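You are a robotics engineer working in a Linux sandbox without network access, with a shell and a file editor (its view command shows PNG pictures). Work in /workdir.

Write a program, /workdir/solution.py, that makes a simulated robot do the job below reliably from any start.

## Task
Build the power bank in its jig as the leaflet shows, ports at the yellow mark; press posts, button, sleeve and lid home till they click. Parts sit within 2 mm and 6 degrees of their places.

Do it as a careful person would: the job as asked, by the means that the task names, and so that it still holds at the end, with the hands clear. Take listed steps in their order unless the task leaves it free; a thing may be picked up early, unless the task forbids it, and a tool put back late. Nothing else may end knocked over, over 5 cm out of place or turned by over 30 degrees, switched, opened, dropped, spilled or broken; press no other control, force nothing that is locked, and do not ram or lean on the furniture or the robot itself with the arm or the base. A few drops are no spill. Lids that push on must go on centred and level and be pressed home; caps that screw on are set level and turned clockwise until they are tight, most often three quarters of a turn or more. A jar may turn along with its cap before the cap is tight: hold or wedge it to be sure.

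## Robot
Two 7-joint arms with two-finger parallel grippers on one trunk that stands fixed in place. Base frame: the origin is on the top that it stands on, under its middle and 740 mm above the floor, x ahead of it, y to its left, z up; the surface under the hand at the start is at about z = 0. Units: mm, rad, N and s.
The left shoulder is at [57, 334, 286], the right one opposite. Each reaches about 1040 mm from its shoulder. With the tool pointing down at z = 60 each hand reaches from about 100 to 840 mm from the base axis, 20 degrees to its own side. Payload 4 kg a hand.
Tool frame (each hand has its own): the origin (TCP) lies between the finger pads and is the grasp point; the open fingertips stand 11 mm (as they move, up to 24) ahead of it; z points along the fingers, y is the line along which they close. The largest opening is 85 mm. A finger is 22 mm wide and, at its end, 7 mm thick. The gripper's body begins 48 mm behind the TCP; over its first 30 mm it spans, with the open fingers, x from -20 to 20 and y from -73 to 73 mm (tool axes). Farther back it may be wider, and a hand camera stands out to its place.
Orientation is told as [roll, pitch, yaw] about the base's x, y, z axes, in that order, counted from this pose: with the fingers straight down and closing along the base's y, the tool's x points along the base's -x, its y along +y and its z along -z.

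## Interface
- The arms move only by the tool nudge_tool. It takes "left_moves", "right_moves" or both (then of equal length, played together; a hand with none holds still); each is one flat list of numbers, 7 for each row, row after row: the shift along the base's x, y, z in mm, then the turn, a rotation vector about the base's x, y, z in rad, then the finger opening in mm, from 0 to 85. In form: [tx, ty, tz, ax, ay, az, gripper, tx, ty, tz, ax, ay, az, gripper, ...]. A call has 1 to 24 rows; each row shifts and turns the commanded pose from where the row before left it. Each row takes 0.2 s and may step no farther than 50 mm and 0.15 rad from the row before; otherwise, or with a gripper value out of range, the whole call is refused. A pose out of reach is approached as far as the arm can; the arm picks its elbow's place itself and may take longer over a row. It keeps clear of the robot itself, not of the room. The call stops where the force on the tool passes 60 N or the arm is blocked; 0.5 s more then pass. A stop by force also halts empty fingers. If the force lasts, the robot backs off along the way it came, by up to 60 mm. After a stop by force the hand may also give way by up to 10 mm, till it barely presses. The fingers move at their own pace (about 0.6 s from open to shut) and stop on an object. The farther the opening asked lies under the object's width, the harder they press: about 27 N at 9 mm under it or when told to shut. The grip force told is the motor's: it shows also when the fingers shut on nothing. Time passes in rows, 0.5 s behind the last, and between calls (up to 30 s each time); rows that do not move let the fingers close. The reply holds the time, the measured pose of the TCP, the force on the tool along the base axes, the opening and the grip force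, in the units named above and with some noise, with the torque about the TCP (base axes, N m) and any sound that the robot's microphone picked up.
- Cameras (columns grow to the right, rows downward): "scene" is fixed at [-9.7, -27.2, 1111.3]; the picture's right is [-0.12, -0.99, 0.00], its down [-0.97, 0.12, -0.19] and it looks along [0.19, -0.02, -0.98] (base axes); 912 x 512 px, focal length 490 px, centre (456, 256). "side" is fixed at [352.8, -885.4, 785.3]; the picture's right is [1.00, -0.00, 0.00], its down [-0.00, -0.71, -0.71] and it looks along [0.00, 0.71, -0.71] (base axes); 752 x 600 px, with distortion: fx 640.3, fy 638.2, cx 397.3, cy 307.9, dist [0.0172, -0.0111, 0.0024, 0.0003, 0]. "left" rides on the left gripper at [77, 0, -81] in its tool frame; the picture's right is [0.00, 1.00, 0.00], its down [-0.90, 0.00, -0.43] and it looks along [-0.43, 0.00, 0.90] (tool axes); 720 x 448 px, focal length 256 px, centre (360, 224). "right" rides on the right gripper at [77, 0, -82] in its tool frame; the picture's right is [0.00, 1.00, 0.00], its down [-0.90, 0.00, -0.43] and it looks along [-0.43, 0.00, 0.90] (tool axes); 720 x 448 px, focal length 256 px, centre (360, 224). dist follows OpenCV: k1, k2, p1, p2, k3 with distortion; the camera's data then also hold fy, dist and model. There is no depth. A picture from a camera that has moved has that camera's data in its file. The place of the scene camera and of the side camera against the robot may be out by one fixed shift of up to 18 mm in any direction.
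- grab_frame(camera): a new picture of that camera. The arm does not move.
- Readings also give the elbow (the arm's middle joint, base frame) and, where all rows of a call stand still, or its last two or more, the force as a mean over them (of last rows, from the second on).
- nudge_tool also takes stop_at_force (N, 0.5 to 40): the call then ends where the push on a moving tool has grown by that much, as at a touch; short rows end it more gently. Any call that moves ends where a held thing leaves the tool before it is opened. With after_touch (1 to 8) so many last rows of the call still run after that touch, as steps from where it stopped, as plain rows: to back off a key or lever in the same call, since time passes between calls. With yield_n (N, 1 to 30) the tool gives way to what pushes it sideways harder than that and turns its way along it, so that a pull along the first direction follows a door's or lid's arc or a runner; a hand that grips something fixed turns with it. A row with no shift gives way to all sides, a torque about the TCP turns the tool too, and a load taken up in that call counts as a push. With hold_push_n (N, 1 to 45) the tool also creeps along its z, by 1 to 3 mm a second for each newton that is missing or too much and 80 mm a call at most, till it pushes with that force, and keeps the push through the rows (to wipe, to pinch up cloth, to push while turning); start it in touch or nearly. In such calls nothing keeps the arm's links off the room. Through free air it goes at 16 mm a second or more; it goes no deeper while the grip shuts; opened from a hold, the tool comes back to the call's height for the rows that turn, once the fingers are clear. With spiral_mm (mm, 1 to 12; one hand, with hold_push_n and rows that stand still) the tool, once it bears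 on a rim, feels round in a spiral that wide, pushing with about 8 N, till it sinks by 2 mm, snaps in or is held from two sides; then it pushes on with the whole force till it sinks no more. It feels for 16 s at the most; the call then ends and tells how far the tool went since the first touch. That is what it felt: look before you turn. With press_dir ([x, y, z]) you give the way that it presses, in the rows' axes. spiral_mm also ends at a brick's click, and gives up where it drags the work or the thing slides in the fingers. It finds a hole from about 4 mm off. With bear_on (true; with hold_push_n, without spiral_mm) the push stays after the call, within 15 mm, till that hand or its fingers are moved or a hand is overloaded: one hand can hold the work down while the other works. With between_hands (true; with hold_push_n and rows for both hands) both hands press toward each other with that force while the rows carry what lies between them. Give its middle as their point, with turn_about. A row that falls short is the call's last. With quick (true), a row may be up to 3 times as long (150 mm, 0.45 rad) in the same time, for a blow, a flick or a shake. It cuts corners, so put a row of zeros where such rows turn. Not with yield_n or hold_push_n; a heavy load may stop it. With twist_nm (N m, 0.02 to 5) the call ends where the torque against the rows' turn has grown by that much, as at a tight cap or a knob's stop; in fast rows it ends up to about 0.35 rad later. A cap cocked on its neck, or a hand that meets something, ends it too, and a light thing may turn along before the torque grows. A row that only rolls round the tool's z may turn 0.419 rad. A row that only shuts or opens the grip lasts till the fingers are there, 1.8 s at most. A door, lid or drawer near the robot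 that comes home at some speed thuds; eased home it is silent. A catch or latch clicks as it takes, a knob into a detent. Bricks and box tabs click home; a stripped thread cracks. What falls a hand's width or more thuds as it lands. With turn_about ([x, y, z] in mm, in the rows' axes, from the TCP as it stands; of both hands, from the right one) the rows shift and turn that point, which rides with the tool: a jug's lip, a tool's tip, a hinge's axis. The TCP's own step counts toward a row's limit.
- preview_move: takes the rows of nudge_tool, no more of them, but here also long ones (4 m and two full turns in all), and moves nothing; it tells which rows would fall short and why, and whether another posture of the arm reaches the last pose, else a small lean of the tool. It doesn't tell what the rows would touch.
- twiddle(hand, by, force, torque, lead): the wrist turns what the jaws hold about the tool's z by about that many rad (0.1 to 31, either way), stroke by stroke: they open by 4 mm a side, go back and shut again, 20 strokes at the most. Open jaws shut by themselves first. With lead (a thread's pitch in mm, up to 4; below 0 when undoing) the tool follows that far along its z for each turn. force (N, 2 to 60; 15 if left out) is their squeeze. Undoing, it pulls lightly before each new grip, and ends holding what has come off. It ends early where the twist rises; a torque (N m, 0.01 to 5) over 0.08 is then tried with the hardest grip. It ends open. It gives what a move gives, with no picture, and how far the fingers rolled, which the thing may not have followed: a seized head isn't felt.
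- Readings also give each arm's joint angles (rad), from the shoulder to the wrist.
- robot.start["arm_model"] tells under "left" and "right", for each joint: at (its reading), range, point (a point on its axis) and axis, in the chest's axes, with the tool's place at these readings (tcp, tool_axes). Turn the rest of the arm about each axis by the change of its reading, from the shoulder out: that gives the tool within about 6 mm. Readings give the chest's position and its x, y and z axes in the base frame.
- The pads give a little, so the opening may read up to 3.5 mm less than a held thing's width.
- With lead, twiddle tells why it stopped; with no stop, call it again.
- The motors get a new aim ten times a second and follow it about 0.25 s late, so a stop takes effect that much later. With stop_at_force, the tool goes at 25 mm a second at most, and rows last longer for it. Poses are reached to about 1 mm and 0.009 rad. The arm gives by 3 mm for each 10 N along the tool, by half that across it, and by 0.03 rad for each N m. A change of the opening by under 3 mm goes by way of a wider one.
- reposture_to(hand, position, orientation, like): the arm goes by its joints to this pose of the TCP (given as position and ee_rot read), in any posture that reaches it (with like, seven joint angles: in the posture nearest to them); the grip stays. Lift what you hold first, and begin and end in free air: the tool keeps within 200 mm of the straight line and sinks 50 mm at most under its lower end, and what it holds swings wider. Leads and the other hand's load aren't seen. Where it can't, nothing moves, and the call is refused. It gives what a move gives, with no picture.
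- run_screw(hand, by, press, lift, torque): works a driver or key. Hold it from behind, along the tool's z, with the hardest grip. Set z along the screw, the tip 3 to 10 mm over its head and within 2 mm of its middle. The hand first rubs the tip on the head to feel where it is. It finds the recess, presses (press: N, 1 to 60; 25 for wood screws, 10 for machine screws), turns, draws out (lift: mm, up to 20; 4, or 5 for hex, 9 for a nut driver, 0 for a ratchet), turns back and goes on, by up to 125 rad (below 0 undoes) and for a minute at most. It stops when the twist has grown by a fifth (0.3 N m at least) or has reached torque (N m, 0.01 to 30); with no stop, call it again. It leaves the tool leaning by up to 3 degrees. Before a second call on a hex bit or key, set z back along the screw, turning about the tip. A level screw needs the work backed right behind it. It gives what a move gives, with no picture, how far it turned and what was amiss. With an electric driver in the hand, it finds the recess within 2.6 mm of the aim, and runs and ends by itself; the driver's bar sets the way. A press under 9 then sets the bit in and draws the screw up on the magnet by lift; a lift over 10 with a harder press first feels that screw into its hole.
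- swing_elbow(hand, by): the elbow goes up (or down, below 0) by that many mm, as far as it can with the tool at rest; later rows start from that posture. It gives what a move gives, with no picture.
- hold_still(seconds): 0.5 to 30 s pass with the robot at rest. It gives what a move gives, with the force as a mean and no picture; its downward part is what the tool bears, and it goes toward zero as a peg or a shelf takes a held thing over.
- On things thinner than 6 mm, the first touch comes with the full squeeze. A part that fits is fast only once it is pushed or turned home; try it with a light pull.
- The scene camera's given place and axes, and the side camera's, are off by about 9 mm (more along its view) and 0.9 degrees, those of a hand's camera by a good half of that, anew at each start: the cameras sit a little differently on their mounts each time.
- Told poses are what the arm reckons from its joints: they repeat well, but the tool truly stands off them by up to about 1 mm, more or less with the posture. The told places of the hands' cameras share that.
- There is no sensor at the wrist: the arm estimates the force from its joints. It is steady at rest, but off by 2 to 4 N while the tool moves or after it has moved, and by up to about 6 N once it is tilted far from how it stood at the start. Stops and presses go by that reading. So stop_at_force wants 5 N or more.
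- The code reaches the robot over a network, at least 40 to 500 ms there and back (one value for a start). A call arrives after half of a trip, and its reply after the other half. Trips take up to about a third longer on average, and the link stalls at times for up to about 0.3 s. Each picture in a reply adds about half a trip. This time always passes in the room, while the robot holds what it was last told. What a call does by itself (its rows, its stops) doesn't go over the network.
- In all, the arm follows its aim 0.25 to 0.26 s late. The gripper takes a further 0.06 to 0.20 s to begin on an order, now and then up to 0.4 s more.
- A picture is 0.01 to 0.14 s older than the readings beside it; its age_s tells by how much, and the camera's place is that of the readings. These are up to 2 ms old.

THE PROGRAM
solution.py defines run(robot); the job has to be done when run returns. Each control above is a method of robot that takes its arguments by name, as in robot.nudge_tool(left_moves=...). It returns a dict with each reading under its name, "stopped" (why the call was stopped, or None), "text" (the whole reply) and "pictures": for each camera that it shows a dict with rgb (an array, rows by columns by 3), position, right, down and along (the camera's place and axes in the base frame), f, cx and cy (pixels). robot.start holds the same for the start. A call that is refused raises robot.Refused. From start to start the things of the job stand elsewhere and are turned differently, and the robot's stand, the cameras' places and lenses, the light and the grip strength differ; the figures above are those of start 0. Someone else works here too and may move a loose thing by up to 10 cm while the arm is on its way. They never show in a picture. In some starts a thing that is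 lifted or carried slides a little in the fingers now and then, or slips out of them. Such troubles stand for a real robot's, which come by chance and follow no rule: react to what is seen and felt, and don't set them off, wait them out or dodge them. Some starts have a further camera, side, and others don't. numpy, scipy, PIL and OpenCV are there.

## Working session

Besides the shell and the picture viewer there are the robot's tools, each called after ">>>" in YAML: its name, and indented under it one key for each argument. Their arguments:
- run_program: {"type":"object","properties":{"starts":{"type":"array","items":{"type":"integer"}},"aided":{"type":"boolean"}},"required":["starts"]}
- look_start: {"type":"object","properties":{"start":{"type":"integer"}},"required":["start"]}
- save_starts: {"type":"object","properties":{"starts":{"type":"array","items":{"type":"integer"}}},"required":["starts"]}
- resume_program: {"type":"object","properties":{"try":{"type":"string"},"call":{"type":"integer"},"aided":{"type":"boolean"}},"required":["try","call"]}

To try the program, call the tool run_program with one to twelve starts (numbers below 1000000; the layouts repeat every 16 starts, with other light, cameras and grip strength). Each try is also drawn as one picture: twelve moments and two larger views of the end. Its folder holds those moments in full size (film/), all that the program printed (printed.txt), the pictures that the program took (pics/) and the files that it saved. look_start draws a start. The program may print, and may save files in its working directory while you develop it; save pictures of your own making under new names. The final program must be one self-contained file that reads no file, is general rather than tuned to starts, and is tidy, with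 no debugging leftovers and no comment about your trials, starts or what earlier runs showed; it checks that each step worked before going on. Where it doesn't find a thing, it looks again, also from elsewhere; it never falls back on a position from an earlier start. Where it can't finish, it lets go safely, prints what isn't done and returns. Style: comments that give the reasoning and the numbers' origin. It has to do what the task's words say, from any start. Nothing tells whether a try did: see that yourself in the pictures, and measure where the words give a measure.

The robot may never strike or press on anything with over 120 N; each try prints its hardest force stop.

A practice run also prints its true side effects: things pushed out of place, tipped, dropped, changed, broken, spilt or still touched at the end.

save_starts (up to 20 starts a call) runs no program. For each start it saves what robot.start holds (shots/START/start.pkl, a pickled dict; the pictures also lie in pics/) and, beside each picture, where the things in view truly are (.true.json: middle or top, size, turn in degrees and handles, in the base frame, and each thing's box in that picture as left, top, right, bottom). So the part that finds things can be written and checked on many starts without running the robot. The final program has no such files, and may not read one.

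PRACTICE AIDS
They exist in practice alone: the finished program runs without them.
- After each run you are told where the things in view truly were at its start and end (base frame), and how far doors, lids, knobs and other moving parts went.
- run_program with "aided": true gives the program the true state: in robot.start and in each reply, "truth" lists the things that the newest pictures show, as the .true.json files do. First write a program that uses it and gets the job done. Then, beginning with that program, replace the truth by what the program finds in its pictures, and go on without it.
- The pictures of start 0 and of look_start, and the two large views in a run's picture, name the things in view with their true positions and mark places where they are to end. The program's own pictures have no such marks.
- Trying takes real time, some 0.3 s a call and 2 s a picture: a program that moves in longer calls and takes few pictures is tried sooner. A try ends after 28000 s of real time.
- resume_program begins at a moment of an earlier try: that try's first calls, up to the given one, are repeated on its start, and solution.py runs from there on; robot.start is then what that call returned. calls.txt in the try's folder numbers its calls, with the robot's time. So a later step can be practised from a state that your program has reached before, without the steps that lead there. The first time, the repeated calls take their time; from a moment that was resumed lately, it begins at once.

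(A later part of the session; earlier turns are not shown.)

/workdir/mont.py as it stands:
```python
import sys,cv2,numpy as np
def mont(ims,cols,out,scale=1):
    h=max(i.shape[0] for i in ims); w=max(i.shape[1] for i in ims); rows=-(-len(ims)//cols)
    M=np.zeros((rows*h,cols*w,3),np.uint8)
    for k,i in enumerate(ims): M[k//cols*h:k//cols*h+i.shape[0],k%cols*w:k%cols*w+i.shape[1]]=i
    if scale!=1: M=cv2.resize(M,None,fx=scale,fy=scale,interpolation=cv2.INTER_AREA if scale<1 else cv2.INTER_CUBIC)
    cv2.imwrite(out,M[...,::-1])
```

```bash
cd /workdir; cat > src/10_geometry.py <<'E'
import itertools

import cv2
import numpy as np
from scipy import fft, ndimage
from scipy.optimize import least_squares
from scipy.spatial.transform import Rotation

# ---------------------------------------------------------------------------
# Geometry. A pose is a 4 x 4 matrix; lengths are in mm, angles in rad.
# ---------------------------------------------------------------------------

PI = np.pi
X, Y, Z = np.eye(3)


def unit(v):
    v = np.asarray(v, float)
    return v / np.maximum(np.linalg.norm(v, axis=-1, keepdims=True), 1e-9)


def length(v):
    return np.linalg.norm(v, axis=-1)


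def pose(place=(0, 0, 0), axes=np.eye(3)):
    result = np.eye(4)
    result[:3, :3], result[:3, 3] = axes, place
    return result


def shift(x=0.0, y=0.0, z=0.0):
    return pose((x, y, z))


def turn(vector):
    return pose(axes=cv2.Rodrigues(np.array(vector, float))[0])


def turn_of(frame):
    return Rotation.from_matrix(frame[:3, :3]).as_rotvec()


def turn_about(point, vector):
    return pose(point) @ turn(vector) @ pose(-np.asarray(point))


def inverse(frame):
    return pose(-frame[:3, :3].T @ frame[:3, 3], frame[:3, :3].T)


def apply(frame, points):
    return np.asarray(points, float) @ frame[:3, :3].T + frame[:3, 3]


def swing(a, b):
    """The shortest turn, as a rotation vector, that takes direction a to b."""
    normal = np.cross(a, b)
    return unit(normal) * np.arctan2(length(normal), np.dot(a, b))


def yaw_of(frame):
    return np.arctan2(frame[1, 0], frame[0, 0])


def tilt_of(frame):
    return np.arccos(np.clip(frame[2, 2], -1, 1))


CORNERS = np.array(list(itertools.product((-1.0, 1.0), repeat=3)))


class Boxes:
    """A set of oriented boxes: what hides an edge, and what a hand must miss."""

    def __init__(self, frames=(), halves=()):
        self.frames = np.reshape(frames, (-1, 4, 4))
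        self.halves = np.reshape(halves, (-1, 3))

    def __add__(self, other):
        return Boxes(np.concatenate([self.frames, other.frames]),
                     np.concatenate([self.halves, other.halves]))

    def at(self, frame):
        return Boxes(frame @ self.frames, self.halves)

    def grown(self, margin):
        return Boxes(self.frames, np.maximum(self.halves + margin, 0.01))

    def corners(self):
        offsets = (CORNERS * self.halves[:, None]) @ self.frames[:, :3, :3].transpose(0, 2, 1)
        return offsets + self.frames[:, None, :3, 3]

    def local(self, points):
        return (np.reshape(points, (1, -1, 3)) - self.frames[:, None, :3, 3]) @ self.frames[:, :3, :3]

    def gaps(self, points):
        """Signed distance of every point (columns) from every box (rows)."""
        beyond = np.abs(self.local(points)) - self.halves[:, None]
        return length(np.maximum(beyond, 0)) + np.minimum(beyond.max(axis=-1), 0)

    def distance(self, points):
        return self.gaps(points).min(axis=0, initial=1e3)

    def near(self, points, radius):
        keep = self.gaps(points).min(axis=1) < radius
        return Boxes(self.frames[keep], self.halves[keep])

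    def hide(self, eye, points):
        """Which points have a box between them and the eye (slab test)."""
        start = self.local(eye)
        ray = self.local(points) - start
        ray[np.abs(ray) < 1e-9] = 1e-9
        a, b = (-self.halves[:, None] - start) / ray, (self.halves[:, None] - start) / ray
        enter, leave = np.minimum(a, b).max(axis=-1), np.maximum(a, b).min(axis=-1)
        return ((enter < leave) & (enter < 1) & (leave > 0)).any(axis=0)


def box(x, y, z):
    """A box from its extent along each axis: a (low, high) pair, or a half size."""
    spans = np.array([np.sort(s) if np.ndim(s) else (-s, s) for s in (x, y, z)], float)
    return Boxes(pose(spans.mean(axis=1)), (spans[:, 1] - spans[:, 0]) / 2)


def union(boxes):
    return sum(boxes, Boxes())

E
cat > src/30_camera.py <<'E'

# ---------------------------------------------------------------------------
# The gripper's shape, and the hand cameras
# ---------------------------------------------------------------------------

def fingertip(opening):
    """How far the fingertips stand ahead of the TCP.

    The fingers swing on 57 mm links, which gives the data sheet's 11 mm when
    open and 24 mm when shut.
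    """
    return np.sqrt(57.15 ** 2 - (opening / 2 - 5.3) ** 2) - 33.0


def gripper_boxes(opening):
    """Fingers, links and palm in the tool frame, as the hand camera shows them."""
    tip, inner = fingertip(opening), opening / 2
    root, joint = np.array([0, 12.7, -78]), np.array([0, inner + 7.4, tip - 45])
    link = pose((root + joint) / 2) @ turn(swing(Z, joint - root))
    finger = (box(11, (inner, inner + 7.5), (tip - 38, tip))
              + box(8, (inner + 7, inner + 14), (tip - 42, tip - 16))
              + box(14, (inner + 1, inner + 32), (tip - 64, tip - 39))
              + box(14, (inner / 2 + 10, inner + 32), (-100, tip - 60))
              + box(19.5, 7, 35).at(link))
    return finger + finger.at(turn(Z * PI)) + box(20, 30, (-140, -50)) + box(38, 43, (-140, -68))


# The camera in the tool frame, by the data sheet.
NOMINAL_MOUNT = pose((76.8, 0, -81.4), np.array([[0, 1, 0], unit([-0.9028, 0, -0.43]),
                                                 unit([-0.43, 0, 0.9028])]).T)


class Lens:
    """What is learnt about one hand camera: its mounting error and colour cast."""

    def __init__(self):
        self.error = np.eye(4)
        self.gain = np.ones(3, np.float32)


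class View:
    """One picture of a hand camera."""

    def __init__(self, picture, tool, opening, lens):
        self.rgb = np.ascontiguousarray(picture["rgb"], np.uint8)
        self.tool, self.opening, self.lens = tool, opening, lens
        self.f = picture["f"]
        self.centre = np.array([picture["cx"], picture["cy"]]) - 0.5  # pixel centres
        # The told camera and the told tool each have a small error of their
        # own, so the mean of the two is taken.
        axes = np.array([picture["right"], picture["down"], picture["along"]]).T
        by_tool = tool @ NOMINAL_MOUNT
        gap = inverse(by_tool) @ pose(picture["position"], axes)
        self.told = by_tool @ pose(gap[:3, 3] / 2) @ turn(turn_of(gap) / 2)

    @property
    def frame(self):
        return self.told @ self.lens.error

    @property
    def eye(self):
        return self.frame[:3, 3]

    def project(self, points):
        local = apply(inverse(self.frame), points)
        return local[..., :2] / np.maximum(local[..., 2:], 1.0) * self.f + self.centre

    def free_mask(self):
        """1 where the picture shows the room, 0 on the hand's own fingers."""
        mask = np.ones(self.rgb.shape[:2], np.uint8)
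        for corners in self.project(gripper_boxes(self.opening).grown(1.5).at(self.tool).corners()):
            cv2.fillConvexPoly(mask, cv2.convexHull(corners.astype(np.int32)), 0)
        return mask


def sample(image, pixels, interpolation=cv2.INTER_LINEAR):
    pixels = pixels.astype(np.float32)
    return cv2.remap(image, pixels[..., 0], pixels[..., 1], interpolation)


def matched_rays(views):
    """Features seen in two views each: the view numbers and the camera rays."""
    sift = cv2.SIFT_create(nfeatures=900, contrastThreshold=0.02, enable_precise_upscale=True)
    features = []
    for view in views:
        mask = cv2.erode(view.free_mask(), np.ones((25, 25), np.uint8))
        keys, descriptors = sift.detectAndCompute(cv2.cvtColor(view.rgb, cv2.COLOR_RGB2GRAY), mask)
        sharp = [n for n, key in enumerate(keys) if key.size < 7]  # big blobs are placed loosely
        rays = unit([[*(keys[n].pt - view.centre), view.f] for n in sharp])
        features.append((rays, descriptors[sharp]) if len(sharp) > 2 else None)
    numbers, rays = [], []
    for i, j in itertools.combinations(range(len(views)), 2):
        if features[i] and features[j] and length(views[i].eye - views[j].eye) > 25:
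            for best, second in cv2.BFMatcher().knnMatch(features[i][1], features[j][1], k=2):
                if best.distance < 0.7 * second.distance:
                    numbers.append((i, j))
                    rays.append((features[i][0][best.queryIdx], features[j][0][best.trainIdx]))
    return np.array(numbers), np.array(rays)


def calibrate_by_features(views):
    """Find the mounting error that makes the rays to each feature meet."""
    numbers, rays = matched_rays(views)
    told = np.array([view.told for view in views])

    def misses(error, keep):
        frames = (told @ pose(error[:3]) @ turn(error[3:]))[numbers[keep]]
        world = np.einsum("nkij,nkj->nki", frames[..., :3, :3], rays[keep])
        base = frames[:, 1, :3, 3] - frames[:, 0, :3, 3]
        spans = np.cross(base[:, None], world)
        return views[0].f * (spans[:, 0] * world[:, 1]).sum(axis=1) / length(spans.reshape(-1, 6))

    error = np.zeros(6)
    # Pixels. A mount that is 10 mm and a degree off misses by up to about 15.
    for gate, scale in ((18, 3), (4, 0.6), (1.2, 0.2)):
        keep = np.abs(misses(error, slice(None))) < gate
        error = least_squares(misses, error, args=(keep,), loss="cauchy", f_scale=scale, x_scale="jac").x
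    views[0].lens.error = pose(error[:3]) @ turn(error[3:])

E
cat > dev.py <<'E'
import glob,pickle,time,os,sys
from mont import mont
for f in sorted(glob.glob('/workdir/src/*.py')): exec(compile(open(f).read(),f,'exec'))
np.set_printoptions(precision=2,suppress=True,linewidth=170)
DS={int(d.split('start')[1])%16:d for d in glob.glob('/workdir/runs/00[67]_start*')}
def mkviews(P,lens):
    V=[]
    for p in P:
        h=p['cam']
        if h not in lens: continue
        r=p['read']; v=View(p,pose(r[h+'_position'],Rotation.from_euler('xyz',r[h+'_ee_rot']).as_matrix()@np.diag([-1.,1,-1])),r[h+'_grip_width'],lens[h]); v.h=h; v.truth=p.get('truth'); V.append(v)
    return V
def load(k):
    lens={'left':Lens(),'right':Lens()}; V=mkviews(pickle.load(open(DS[k]+'/pics.pkl','rb')),lens); f=f'/tmp/lens{k}.pkl'
    if not os.path.exists(f):
        for h in lens: calibrate_by_features([v for v in V if v.h==h])
        pickle.dump({h:lens[h].error for h in lens},open(f,'wb'))
    for h,e in pickle.load(open(f,'rb')).items(): lens[h].error=e
    T={(t['name'],round(t['centre'][0]/8) if t['name'] in('round cell','brass post') else 0,round(t['centre'][1]/8) if t['name'] in('round cell','brass post') else 0):t for v in V for t in v.truth}
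    m=[t for t in T.values() if t['name']=='minus rail'][0]['centre']
    return V,list(T.values()),shift(m[0]+33,m[1]-222)@turn(-Z*PI/2)
E
cat > t4.py <<'E'
from dev import *
ims=[]
for k in range(16):
    t=time.time(); V,T,J=load(k); t=time.time()-t
    u,v=np.meshgrid(np.arange(-50,50,.5),np.arange(-128,-108,.5)); zs=[]
    for h in('left','right'):
        sc=[]
        for z in np.arange(2,14,.25):
            P=apply(J,np.stack([u,v,u*0+z],-1)); I=np.array([sample(w.rgb,w.project(P)).mean(2) for w in V if w.h==h and sample(w.free_mask(),w.project(apply(J,np.stack([u,v,u*0+8],-1)[::8,::8]))).all()])
            I-=I.mean((1,2),keepdims=True); I/=I.std((1,2),keepdims=True); sc.append((I.mean(0).var(),z,len(I)))
        zs.append(max(sc))
    print(k,round(t,1),V[0].lens.error[:3,3],V[-1].lens.error[:3,3],np.ravel(zs))
    ims.append(V[5 if k%2 else 18].rgb[:330,100:620])
mont(ims,4,'/tmp/a.jpg',.9)
E
python3 t4.py
```

```text
0 1.5 [ 3.1   1.47 10.13] [0.79 0.53 3.82] [0.78 6.5  3.   0.91 9.   8.  ]
1 1.5 [-0.48  2.37 -2.61] [-3.87 -2.59  4.  ] [0.89 9.   5.   0.97 7.   5.  ]
2 1.4 [-0.16  0.6   4.46] [ 1.35 -0.18  4.61] [0.78 8.75 6.   0.92 7.   4.  ]
3 1.5 [-1.47  1.26  0.49] [ 0.45 -3.66 -6.01] [0.97 8.5  5.   0.89 8.25 5.  ]
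4 1.4 [0.41 1.32 0.09] [-1.22  0.74 -5.21] [0.92 7.   5.   0.87 8.25 5.  ]
5 1.4 [-1.24 -0.55 -8.11] [-2.66  2.61  0.54] [0.95 8.   5.   0.97 8.25 5.  ]
6 1.5 [-4.09  0.07 -8.06] [ 7.49 -2.39 -0.24] [0.31 9.25 5.   0.2  6.5  5.  ]
7 1.5 [-1.57 -0.26  8.06] [ 2.95  0.56 -4.76] [0.93 7.75 6.   0.92 7.75 5.  ]
8 1.4 [ 1.4   1.23 -4.8 ] [  0.66   4.8  -13.26] [0.95 6.75 5.   0.95 8.   5.  ]
9 1.4 [4.5  1.95 3.67] [-0.81 -0.29  8.98] [0.94 8.25 5.   0.7  7.5  5.  ]
10 1.3 [  0.41   5.26 -12.51] [-4.16  0.39  9.31] [ 0.95 10.75  2.    0.94  7.75  7.  ]
11 1.3 [-1.13 -1.81  3.55] [  0.15  -2.22 -12.6 ] [0.96 8.75 7.   0.89 7.75 2.  ]
12 1.4 [-3.17 -6.03 -3.44] [-1.06  0.56 -2.72] [ 0.85  8.    6.    0.79 13.5   4.  ]
13 1.3 [0.18 4.58 6.62] [-1.67  3.14  6.93] [0.93 7.75 5.   0.95 8.   5.  ]
14 1.4 [ 1.98 -3.75  4.33] [-2.71  3.87  8.04] [0.59 6.5  6.   0.96 7.5  4.  ]
15 1.4 [-5.48 -0.05  1.27] [-0.39 -2.51 10.  ] [ 0.94  6.5   5.    0.52 13.75  5.  ]
```

View /tmp/a.jpg

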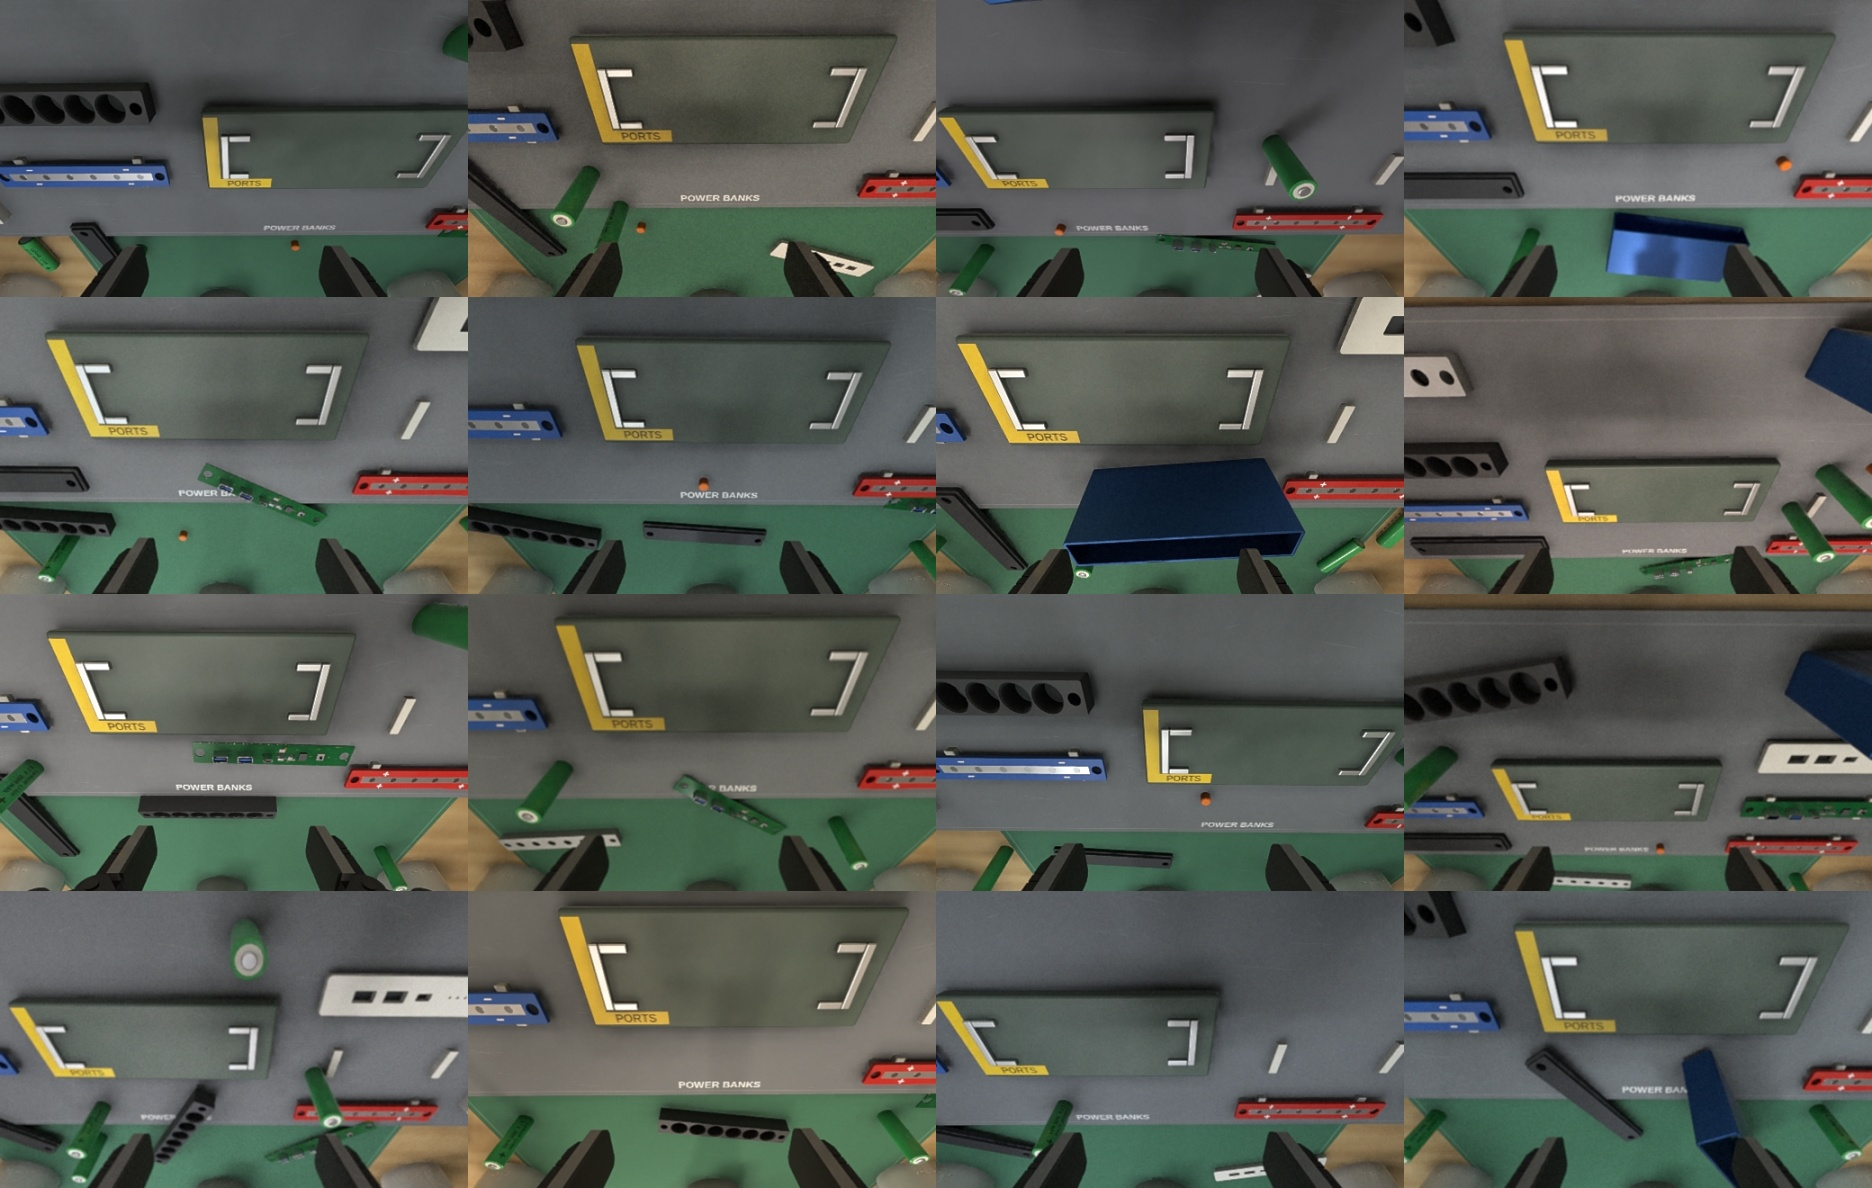

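```bash
cd /workdir && ls && ls src runs && cat src/10_geometry.py src/30_camera.py
```

```text
ba.py
base0.py
cal0.pkl
dev.py
dump.py
ex_core.py
kin.py
mont.py
orth.py
pics
runs
shots
solution.py
src
start0
t1.py
t2.py
t3.py
t4.py
tri.py
runs:
002_start0
003_start0
005_start0
006_start2
006_start3
006_start6
006_start7
007_start13
007_start16
007_start17
007_start24
007_start25
007_start26
007_start27
007_start28
007_start30
007_start31
007_start4
007_start5

src:
10_geometry.py
30_camera.py
import itertools

import cv2
import numpy as np
from scipy import fft, ndimage
from scipy.optimize import least_squares
from scipy.spatial.transform import Rotation

# ---------------------------------------------------------------------------
# Geometry. A pose is a 4 x 4 matrix; lengths are in mm, angles in rad.
# ---------------------------------------------------------------------------

PI = np.pi
X, Y, Z = np.eye(3)


def unit(v):
    v = np.asarray(v, float)
    return v / np.maximum(np.linalg.norm(v, axis=-1, keepdims=True), 1e-9)


def length(v):
    return np.linalg.norm(v, axis=-1)


def pose(place=(0, 0, 0), axes=np.eye(3)):
    result = np.eye(4)
    result[:3, :3], result[:3, 3] = axes, place
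    return result


def shift(x=0.0, y=0.0, z=0.0):
    return pose((x, y, z))


def turn(vector):
    return pose(axes=cv2.Rodrigues(np.array(vector, float))[0])


def turn_of(frame):
    return Rotation.from_matrix(frame[:3, :3]).as_rotvec()


def turn_about(point, vector):
    return pose(point) @ turn(vector) @ pose(-np.asarray(point))


def inverse(frame):
    return pose(-frame[:3, :3].T @ frame[:3, 3], frame[:3, :3].T)


def apply(frame, points):
    return np.asarray(points, float) @ frame[:3, :3].T + frame[:3, 3]


def swing(a, b):
    """The shortest turn, as a rotation vector, that takes direction a to b."""
    normal = np.cross(a, b)
    return unit(normal) * np.arctan2(length(normal), np.dot(a, b))


def yaw_of(frame):
    return np.arctan2(frame[1, 0], frame[0, 0])


def tilt_of(frame):
    return np.arccos(np.clip(frame[2, 2], -1, 1))


CORNERS = np.array(list(itertools.product((-1.0, 1.0), repeat=3)))


class Boxes:
    """A set of oriented boxes: what hides an edge, and what a hand must miss."""

    def __init__(self, frames=(), halves=()):
        self.frames = np.reshape(frames, (-1, 4, 4))
        self.halves = np.reshape(halves, (-1, 3))

    def __add__(self, other):
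        return Boxes(np.concatenate([self.frames, other.frames]),
                     np.concatenate([self.halves, other.halves]))

    def at(self, frame):
        return Boxes(frame @ self.frames, self.halves)

    def grown(self, margin):
        return Boxes(self.frames, np.maximum(self.halves + margin, 0.01))

    def corners(self):
        offsets = (CORNERS * self.halves[:, None]) @ self.frames[:, :3, :3].transpose(0, 2, 1)
        return offsets + self.frames[:, None, :3, 3]

    def local(self, points):
        return (np.reshape(points, (1, -1, 3)) - self.frames[:, None, :3, 3]) @ self.frames[:, :3, :3]

    def gaps(self, points):
        """Signed distance of every point (columns) from every box (rows)."""
        beyond = np.abs(self.local(points)) - self.halves[:, None]
        return length(np.maximum(beyond, 0)) + np.minimum(beyond.max(axis=-1), 0)

    def distance(self, points):
        return self.gaps(points).min(axis=0, initial=1e3)

    def near(self, points, radius):
        keep = self.gaps(points).min(axis=1) < radius
        return Boxes(self.frames[keep], self.halves[keep])

    def hide(self, eye, points):
        """Which points have a box between them and the eye (slab test)."""
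        start = self.local(eye)
        ray = self.local(points) - start
        ray[np.abs(ray) < 1e-9] = 1e-9
        a, b = (-self.halves[:, None] - start) / ray, (self.halves[:, None] - start) / ray
        enter, leave = np.minimum(a, b).max(axis=-1), np.maximum(a, b).min(axis=-1)
        return ((enter < leave) & (enter < 1) & (leave > 0)).any(axis=0)


def box(x, y, z):
    """A box from its extent along each axis: a (low, high) pair, or a half size."""
    spans = np.array([np.sort(s) if np.ndim(s) else (-s, s) for s in (x, y, z)], float)
    return Boxes(pose(spans.mean(axis=1)), (spans[:, 1] - spans[:, 0]) / 2)


def union(boxes):
    return sum(boxes, Boxes())


# ---------------------------------------------------------------------------
# The gripper's shape, and the hand cameras
# ---------------------------------------------------------------------------

def fingertip(opening):
    """How far the fingertips stand ahead of the TCP.

    The fingers swing on 57 mm links, which gives the data sheet's 11 mm when
    open and 24 mm when shut.
    """
    return np.sqrt(57.15 ** 2 - (opening / 2 - 5.3) ** 2) - 33.0


def gripper_boxes(opening):
    """Fingers, links and palm in the tool frame, as the hand camera shows them."""
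    tip, inner = fingertip(opening), opening / 2
    root, joint = np.array([0, 12.7, -78]), np.array([0, inner + 7.4, tip - 45])
    link = pose((root + joint) / 2) @ turn(swing(Z, joint - root))
    finger = (box(11, (inner, inner + 7.5), (tip - 38, tip))
              + box(8, (inner + 7, inner + 14), (tip - 42, tip - 16))
              + box(14, (inner + 1, inner + 32), (tip - 64, tip - 39))
              + box(14, (inner / 2 + 10, inner + 32), (-100, tip - 60))
              + box(19.5, 7, 35).at(link))
    return finger + finger.at(turn(Z * PI)) + box(20, 30, (-140, -50)) + box(38, 43, (-140, -68))


# The camera in the tool frame, by the data sheet.
NOMINAL_MOUNT = pose((76.8, 0, -81.4), np.array([[0, 1, 0], unit([-0.9028, 0, -0.43]),
                                                 unit([-0.43, 0, 0.9028])]).T)


class Lens:
    """What is learnt about one hand camera: its mounting error and colour cast."""

    def __init__(self):
        self.error = np.eye(4)
        self.gain = np.ones(3, np.float32)


class View:
    """One picture of a hand camera."""

    def __init__(self, picture, tool, opening, lens):
        self.rgb = np.ascontiguousarray(picture["rgb"], np.uint8)
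        self.tool, self.opening, self.lens = tool, opening, lens
        self.f = picture["f"]
        self.centre = np.array([picture["cx"], picture["cy"]]) - 0.5  # pixel centres
        # The told camera and the told tool each have a small error of their
        # own, so the mean of the two is taken.
        axes = np.array([picture["right"], picture["down"], picture["along"]]).T
        by_tool = tool @ NOMINAL_MOUNT
        gap = inverse(by_tool) @ pose(picture["position"], axes)
        self.told = by_tool @ pose(gap[:3, 3] / 2) @ turn(turn_of(gap) / 2)

    @property
    def frame(self):
        return self.told @ self.lens.error

    @property
    def eye(self):
        return self.frame[:3, 3]

    def project(self, points):
        local = apply(inverse(self.frame), points)
        return local[..., :2] / np.maximum(local[..., 2:], 1.0) * self.f + self.centre

    def free_mask(self):
        """1 where the picture shows the room, 0 on the hand's own fingers."""
        mask = np.ones(self.rgb.shape[:2], np.uint8)
        for corners in self.project(gripper_boxes(self.opening).grown(1.5).at(self.tool).corners()):
            cv2.fillConvexPoly(mask, cv2.convexHull(corners.astype(np.int32)), 0)
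        return mask


def sample(image, pixels, interpolation=cv2.INTER_LINEAR):
    pixels = pixels.astype(np.float32)
    return cv2.remap(image, pixels[..., 0], pixels[..., 1], interpolation)


def matched_rays(views):
    """Features seen in two views each: the view numbers and the camera rays."""
    sift = cv2.SIFT_create(nfeatures=900, contrastThreshold=0.02, enable_precise_upscale=True)
    features = []
    for view in views:
        mask = cv2.erode(view.free_mask(), np.ones((25, 25), np.uint8))
        keys, descriptors = sift.detectAndCompute(cv2.cvtColor(view.rgb, cv2.COLOR_RGB2GRAY), mask)
        sharp = [n for n, key in enumerate(keys) if key.size < 7]  # big blobs are placed loosely
        rays = unit([[*(keys[n].pt - view.centre), view.f] for n in sharp])
        features.append((rays, descriptors[sharp]) if len(sharp) > 2 else None)
    numbers, rays = [], []
    for i, j in itertools.combinations(range(len(views)), 2):
        if features[i] and features[j] and length(views[i].eye - views[j].eye) > 25:
            for best, second in cv2.BFMatcher().knnMatch(features[i][1], features[j][1], k=2):
                if best.distance < 0.7 * second.distance:
                    numbers.append((i, j))
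                    rays.append((features[i][0][best.queryIdx], features[j][0][best.trainIdx]))
    return np.array(numbers), np.array(rays)


def calibrate_by_features(views):
    """Find the mounting error that makes the rays to each feature meet."""
    numbers, rays = matched_rays(views)
    told = np.array([view.told for view in views])

    def misses(error, keep):
        frames = (told @ pose(error[:3]) @ turn(error[3:]))[numbers[keep]]
        world = np.einsum("nkij,nkj->nki", frames[..., :3, :3], rays[keep])
        base = frames[:, 1, :3, 3] - frames[:, 0, :3, 3]
        spans = np.cross(base[:, None], world)
        return views[0].f * (spans[:, 0] * world[:, 1]).sum(axis=1) / length(spans.reshape(-1, 6))

    error = np.zeros(6)
    # Pixels. A mount that is 10 mm and a degree off misses by up to about 15.
    for gate, scale in ((18, 3), (4, 0.6), (1.2, 0.2)):
        keep = np.abs(misses(error, slice(None))) < gate
        error = least_squares(misses, error, args=(keep,), loss="cauchy", f_scale=scale, x_scale="jac").x
    views[0].lens.error = pose(error[:3]) @ turn(error[3:])
```

```bash
cd /workdir && cat dev.py mont.py ex_core.py && cat solution.py | tail -60
```

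```text
import glob,pickle,time,os,sys
from mont import mont
for f in sorted(glob.glob('/workdir/src/*.py')): exec(compile(open(f).read(),f,'exec'))
np.set_printoptions(precision=2,suppress=True,linewidth=170)
DS={int(d.split('start')[1])%16:d for d in glob.glob('/workdir/runs/00[67]_start*')}
def mkviews(P,lens):
    V=[]
    for p in P:
        h=p['cam']
        if h not in lens: continue
        r=p['read']; v=View(p,pose(r[h+'_position'],Rotation.from_euler('xyz',r[h+'_ee_rot']).as_matrix()@np.diag([-1.,1,-1])),r[h+'_grip_width'],lens[h]); v.h=h; v.truth=p.get('truth'); V.append(v)
    return V
def load(k):
    lens={'left':Lens(),'right':Lens()}; V=mkviews(pickle.load(open(DS[k]+'/pics.pkl','rb')),lens); f=f'/tmp/lens{k}.pkl'
    if not os.path.exists(f):
        for h in lens: calibrate_by_features([v for v in V if v.h==h])
        pickle.dump({h:lens[h].error for h in lens},open(f,'wb'))
    for h,e in pickle.load(open(f,'rb')).items(): lens[h].error=e
    T={(t['name'],round(t['centre'][0]/8) if t['name'] in('round cell','brass post') else 0,round(t['centre'][1]/8) if t['name'] in('round cell','brass post') else 0):t for v in V for t in v.truth}
    m=[t for t in T.values() if t['name']=='minus rail'][0]['centre']
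    return V,list(T.values()),shift(m[0]+33,m[1]-222)@turn(-Z*PI/2)
import sys,cv2,numpy as np
def mont(ims,cols,out,scale=1):
    h=max(i.shape[0] for i in ims); w=max(i.shape[1] for i in ims); rows=-(-len(ims)//cols)
    M=np.zeros((rows*h,cols*w,3),np.uint8)
    for k,i in enumerate(ims): M[k//cols*h:k//cols*h+i.shape[0],k%cols*w:k%cols*w+i.shape[1]]=i
    if scale!=1: M=cv2.resize(M,None,fx=scale,fy=scale,interpolation=cv2.INTER_AREA if scale<1 else cv2.INTER_CUBIC)
    cv2.imwrite(out,M[...,::-1])
import numpy as np, time, pickle, cv2
from scipy.spatial.transform import Rotation
np.set_printoptions(precision=3,suppress=True,linewidth=170)
PI=np.pi; UP=np.array([0,0,1.]); DOWN=np.diag([-1.,1,-1])
def rot(v): return Rotation.from_rotvec(np.array(v,float)).as_matrix()
def rotvec(R): return Rotation.from_matrix(R).as_rotvec()
def unit(v): return v/max(np.linalg.norm(v),1e-9)
def swing(a,b):
    c=np.cross(a,b); return unit(c)*np.arctan2(np.linalg.norm(c),a@b)
def toolR(yaw,pitch=0): return rot(UP*yaw)@rot([0,pitch,0])@DOWN
class W:
    def __init__(s,robot):
        s.r=robot; s.last=robot.start; s.pics=[]; s.L=Arm(s,'left'); s.R=Arm(s,'right')
    def save(s): pickle.dump(s.pics,open('pics.pkl','wb'))
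class Arm:
    def __init__(s,w,h):
        s.w=w; s.h=h; s.g=85.; s.sg=1 if h=='left' else -1; s.S=np.array([60,330*s.sg,285.7])
    def rd(s,k): return s.w.last[s.h+'_'+k]
    @property
    def p(s): return np.array(s.rd('position'))
    @property
    def R(s): return Rotation.from_euler('xyz',s.rd('ee_rot')).as_matrix()@DOWN
    def rows(s,rows,**kw):
        for i in range(0,len(rows),24):
            s.w.last=s.w.r.nudge_tool(**{s.h+'_moves':[float(x) for r in rows[i:i+24] for x in r]},**kw)
            if s.w.last['stopped']: print('STOP',s.w.last['stopped']); break
        return s.w.last
    def line(s,p=None,R=None,g=None,step=45,n=1,rest=0,**kw):
        if g is not None: s.g=g
        d=np.zeros(3) if p is None else p-s.p; rv=np.zeros(3) if R is None else rotvec(R@s.R.T)
        n=int(max(n,np.ceil(np.linalg.norm(d)/step),np.ceil(np.linalg.norm(rv)/.14)))
        return s.rows([[*(d/n),*(rv/n),s.g]]*n+[[0]*6+[s.g]]*rest,**kw)
    def cyl(s,p,R):
        t=swing(-UP,R[:,2]); F=rot(-t)@R; yaw=np.arctan2(-F[0,1],F[1,1]); w=p-309.5*R[:,2]-s.S; az=np.arctan2(w[1],w[0])
        return np.array([az,np.hypot(*w[:2]),p[2],(yaw-az)%(2*PI),t[0],t[1]])
    def uncyl(s,c):
        R=rot([c[4],c[5],0])@toolR(c[3]+c[0]); p=s.S+[c[1]*np.cos(c[0]),c[1]*np.sin(c[0]),0]+309.5*R[:,2]; p[2]=c[2]; return p,R
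    def arc(s,p,R):
        a=s.cyl(s.p,s.R); b=s.cyl(np.array(p,float),R); want=PI-s.sg*s.rd('joint angles')[6]; a[3]+=2*PI*np.round((want-a[3])/2/PI)
        for n in range(1,200):
            P=[s.uncyl(a+(b-a)*i/n) for i in range(n+1)]
            rows=np.array([[*(y[0]-x[0]),*rotvec(y[1]@x[1].T),s.g] for x,y in zip(P,P[1:])])
            if abs(b[3]-a[3])/n<.5 and np.linalg.norm(rows[:,:3],axis=1).max()<48 and np.linalg.norm(rows[:,3:6],axis=1).max()<.145: break
        s.rows(list(rows)+[[0]*6+[s.g]])
        q=s.rd('joint angles'); e=np.array(s.rd('elbow'))-s.S; az=s.cyl(s.p,s.R)[0]; off=e@[-np.sin(az),np.cos(az),0]
        if abs(off)>90:
            t=s.w.last['clock']
            try:
                s.w.last=s.w.r.swing_elbow(hand=s.h,by=200); e=np.array(s.rd('elbow'))-s.S
                print('  swing',round(off),round(e@[-np.sin(az),np.cos(az),0]),q,s.rd('joint angles'),s.w.last['clock']-t)
            except s.w.r.Refused as x: print('  refused',x)
        if np.linalg.norm(s.p-p)>3: print('OFF',s.h,p,s.p,s.rd('joint angles'))
    def travel(s,p,R,z=150):
        p=np.array(p,float)
        if s.p[2]<z-5: s.line(np.r_[s.p[:2],z])
        s.arc(np.r_[p[:2],max(z,p[2])],R)
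        if p[2]<z: s.line(p,R,rest=1)
    def pic(s,tag='',c=None):
        c=c or s.h; r=s.w.r.grab_frame(camera=c); p=dict(r['pictures'][c]); p.update(tag=tag,cam=c,truth=r.get('truth'),read={k:v for k,v in s.w.last.items() if k not in('pictures','truth')}); s.w.pics.append(p); return p
    def look(s,tag,t,d,yaw,tilt,z=150):
        R=toolR(yaw,.445-tilt); s.travel(np.array(t)-R@[-.43,0,.903]*d-R@[77,0,-81],R,z); return s.pic(tag)
    def park(s): s.travel([270,600*s.sg,250],toolR(PI))
    def ik(s,p,R):
        w=p-309.5*R[:,2]-s.S; d=np.linalg.norm(w); az=np.arctan2(w[1],w[0]); a,b=420.8,314.3
        q4=np.arccos(np.clip((d*d-a*a-b*b)/(2*a*b),-1,1)); q2=np.arccos(w[2]/d)-np.arctan2(b*np.sin(q4),a+b*np.cos(q4))
        q5,q6,q7=Rotation.from_matrix((rot(UP*az)@rot([0,q2+q4,0])).T@R@rot(UP*PI)).as_euler('ZYZ')
        return np.array([-s.sg*az,q2,0,q4,s.sg*q5,q6,s.sg*q7])
    def jump(s,p,R):
        p=np.array(p,float); t=s.w.last['clock']; q=s.ik(p,R); t0=time.time()
        try:
            s.w.last=s.w.r.reposture_to(hand=s.h,position=p.tolist(),orientation=Rotation.from_matrix(R@DOWN).as_euler('xyz').tolist(),like=q.tolist())
            print(round(s.w.last['clock']-t,1),round(time.time()-t0,1),(s.p-p).round(1),(s.rd('joint angles')-q).round(2),q.round(2),s.w.last['stopped'],file=LOG)
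        except s.w.r.Refused as e: print(e,file=LOG); s.travel(p,R,130)
LOG=open('log.txt','w',buffering=1)
    def line(s,p=None,R=None,g=None,step=45,n=1,rest=0,**kw):
        if g is not None: s.g=g
        d=np.zeros(3) if p is None else p-s.p; rv=np.zeros(3) if R is None else rotvec(R@s.R.T)
        n=int(max(n,np.ceil(np.linalg.norm(d)/step),np.ceil(np.linalg.norm(rv)/.14)))
        return s.rows([[*(d/n),*(rv/n),s.g]]*n+[[0]*6+[s.g]]*rest,**kw)
    def cyl(s,p,R):
        t=swing(-UP,R[:,2]); F=rot(-t)@R; yaw=np.arctan2(-F[0,1],F[1,1]); w=p-309.5*R[:,2]-s.S; az=np.arctan2(w[1],w[0])
        return np.array([az,np.hypot(*w[:2]),p[2],(yaw-az)%(2*PI),t[0],t[1]])
    def uncyl(s,c):
        R=rot([c[4],c[5],0])@toolR(c[3]+c[0]); p=s.S+[c[1]*np.cos(c[0]),c[1]*np.sin(c[0]),0]+309.5*R[:,2]; p[2]=c[2]; return p,R
    def arc(s,p,R):
        a=s.cyl(s.p,s.R); b=s.cyl(np.array(p,float),R); want=PI-s.sg*s.rd('joint angles')[6]; a[3]+=2*PI*np.round((want-a[3])/2/PI)
        for n in range(1,200):
            P=[s.uncyl(a+(b-a)*i/n) for i in range(n+1)]
            rows=np.array([[*(y[0]-x[0]),*rotvec(y[1]@x[1].T),s.g] for x,y in zip(P,P[1:])])
            if abs(b[3]-a[3])/n<.5 and np.linalg.norm(rows[:,:3],axis=1).max()<48 and np.linalg.norm(rows[:,3:6],axis=1).max()<.145: break
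        s.rows(list(rows)+[[0]*6+[s.g]])
        q=s.rd('joint angles'); e=np.array(s.rd('elbow'))-s.S; az=s.cyl(s.p,s.R)[0]; off=e@[-np.sin(az),np.cos(az),0]
        if abs(off)>90:
            t=s.w.last['clock']
            try:
                s.w.last=s.w.r.swing_elbow(hand=s.h,by=200); e=np.array(s.rd('elbow'))-s.S
                print('  swing',round(off),round(e@[-np.sin(az),np.cos(az),0]),q,s.rd('joint angles'),s.w.last['clock']-t)
            except s.w.r.Refused as x: print('  refused',x)
        if np.linalg.norm(s.p-p)>3: print('OFF',s.h,p,s.p,s.rd('joint angles'))
    def travel(s,p,R,z=150):
        p=np.array(p,float)
        if s.p[2]<z-5: s.line(np.r_[s.p[:2],z])
        s.arc(np.r_[p[:2],max(z,p[2])],R)
        if p[2]<z: s.line(p,R,rest=1)
    def pic(s,tag='',c=None):
        c=c or s.h; r=s.w.r.grab_frame(camera=c); p=dict(r['pictures'][c]); p.update(tag=tag,cam=c,truth=r.get('truth'),read={k:v for k,v in s.w.last.items() if k not in('pictures','truth')}); s.w.pics.append(p); return p
    def look(s,tag,t,d,yaw,tilt,z=150):
        R=toolR(yaw,.445-tilt); s.travel(np.array(t)-R@[-.43,0,.903]*d-R@[77,0,-81],R,z); return s.pic(tag)
    def park(s): s.travel([270,600*s.sg,250],toolR(PI))
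    def ik(s,p,R):
        w=p-309.5*R[:,2]-s.S; d=np.linalg.norm(w); az=np.arctan2(w[1],w[0]); a,b=420.8,314.3
        q4=np.arccos(np.clip((d*d-a*a-b*b)/(2*a*b),-1,1)); q2=np.arccos(w[2]/d)-np.arctan2(b*np.sin(q4),a+b*np.cos(q4))
        q5,q6,q7=Rotation.from_matrix((rot(UP*az)@rot([0,q2+q4,0])).T@R@rot(UP*PI)).as_euler('ZYZ')
        return np.array([-s.sg*az,q2,0,q4,s.sg*q5,q6,s.sg*q7])
    def jump(s,p,R):
        p=np.array(p,float); t=s.w.last['clock']; q=s.ik(p,R); t0=time.time()
        try:
            s.w.last=s.w.r.reposture_to(hand=s.h,position=p.tolist(),orientation=Rotation.from_matrix(R@DOWN).as_euler('xyz').tolist(),like=q.tolist())
            print(round(s.w.last['clock']-t,1),round(time.time()-t0,1),(s.p-p).round(1),(s.rd('joint angles')-q).round(2),q.round(2),s.w.last['stopped'],file=LOG)
        except s.w.r.Refused as e: print(e,file=LOG); s.travel(p,R,130)
LOG=open('log.txt','w',buffering=1)
V=[(380,430,250,PI/2,.3),(340,330,250,PI,0),(480,390,240,PI,.2),(450,170,220,PI,.4),(230,90,260,PI,.1),(340,20,140,PI,-.3),
   (350,-20,200,-PI/2,.4),(430,260,240,-PI/2,.3),(290,520,230,-PI/2-.6,-.1),(400,120,140,PI/2,-.2),(300,190,250,PI/2,.1),(300,290,250,.6,.4),(470,260,240,.6,.1)]
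def run(robot):
    w=W(robot); t=time.time()
    w.R.park()
    for A in(w.L,w.R):
        for x,y,z,yaw,pitch in V:
            A.jump([x,y*A.sg,z],toolR(yaw*A.sg,pitch)); A.pic('survey')
        print(w.last['text'],file=LOG)
        A.park()
    A.pic('scene','scene')
    print(t,time.time()-t,w.last['clock'])
    w.save()
```

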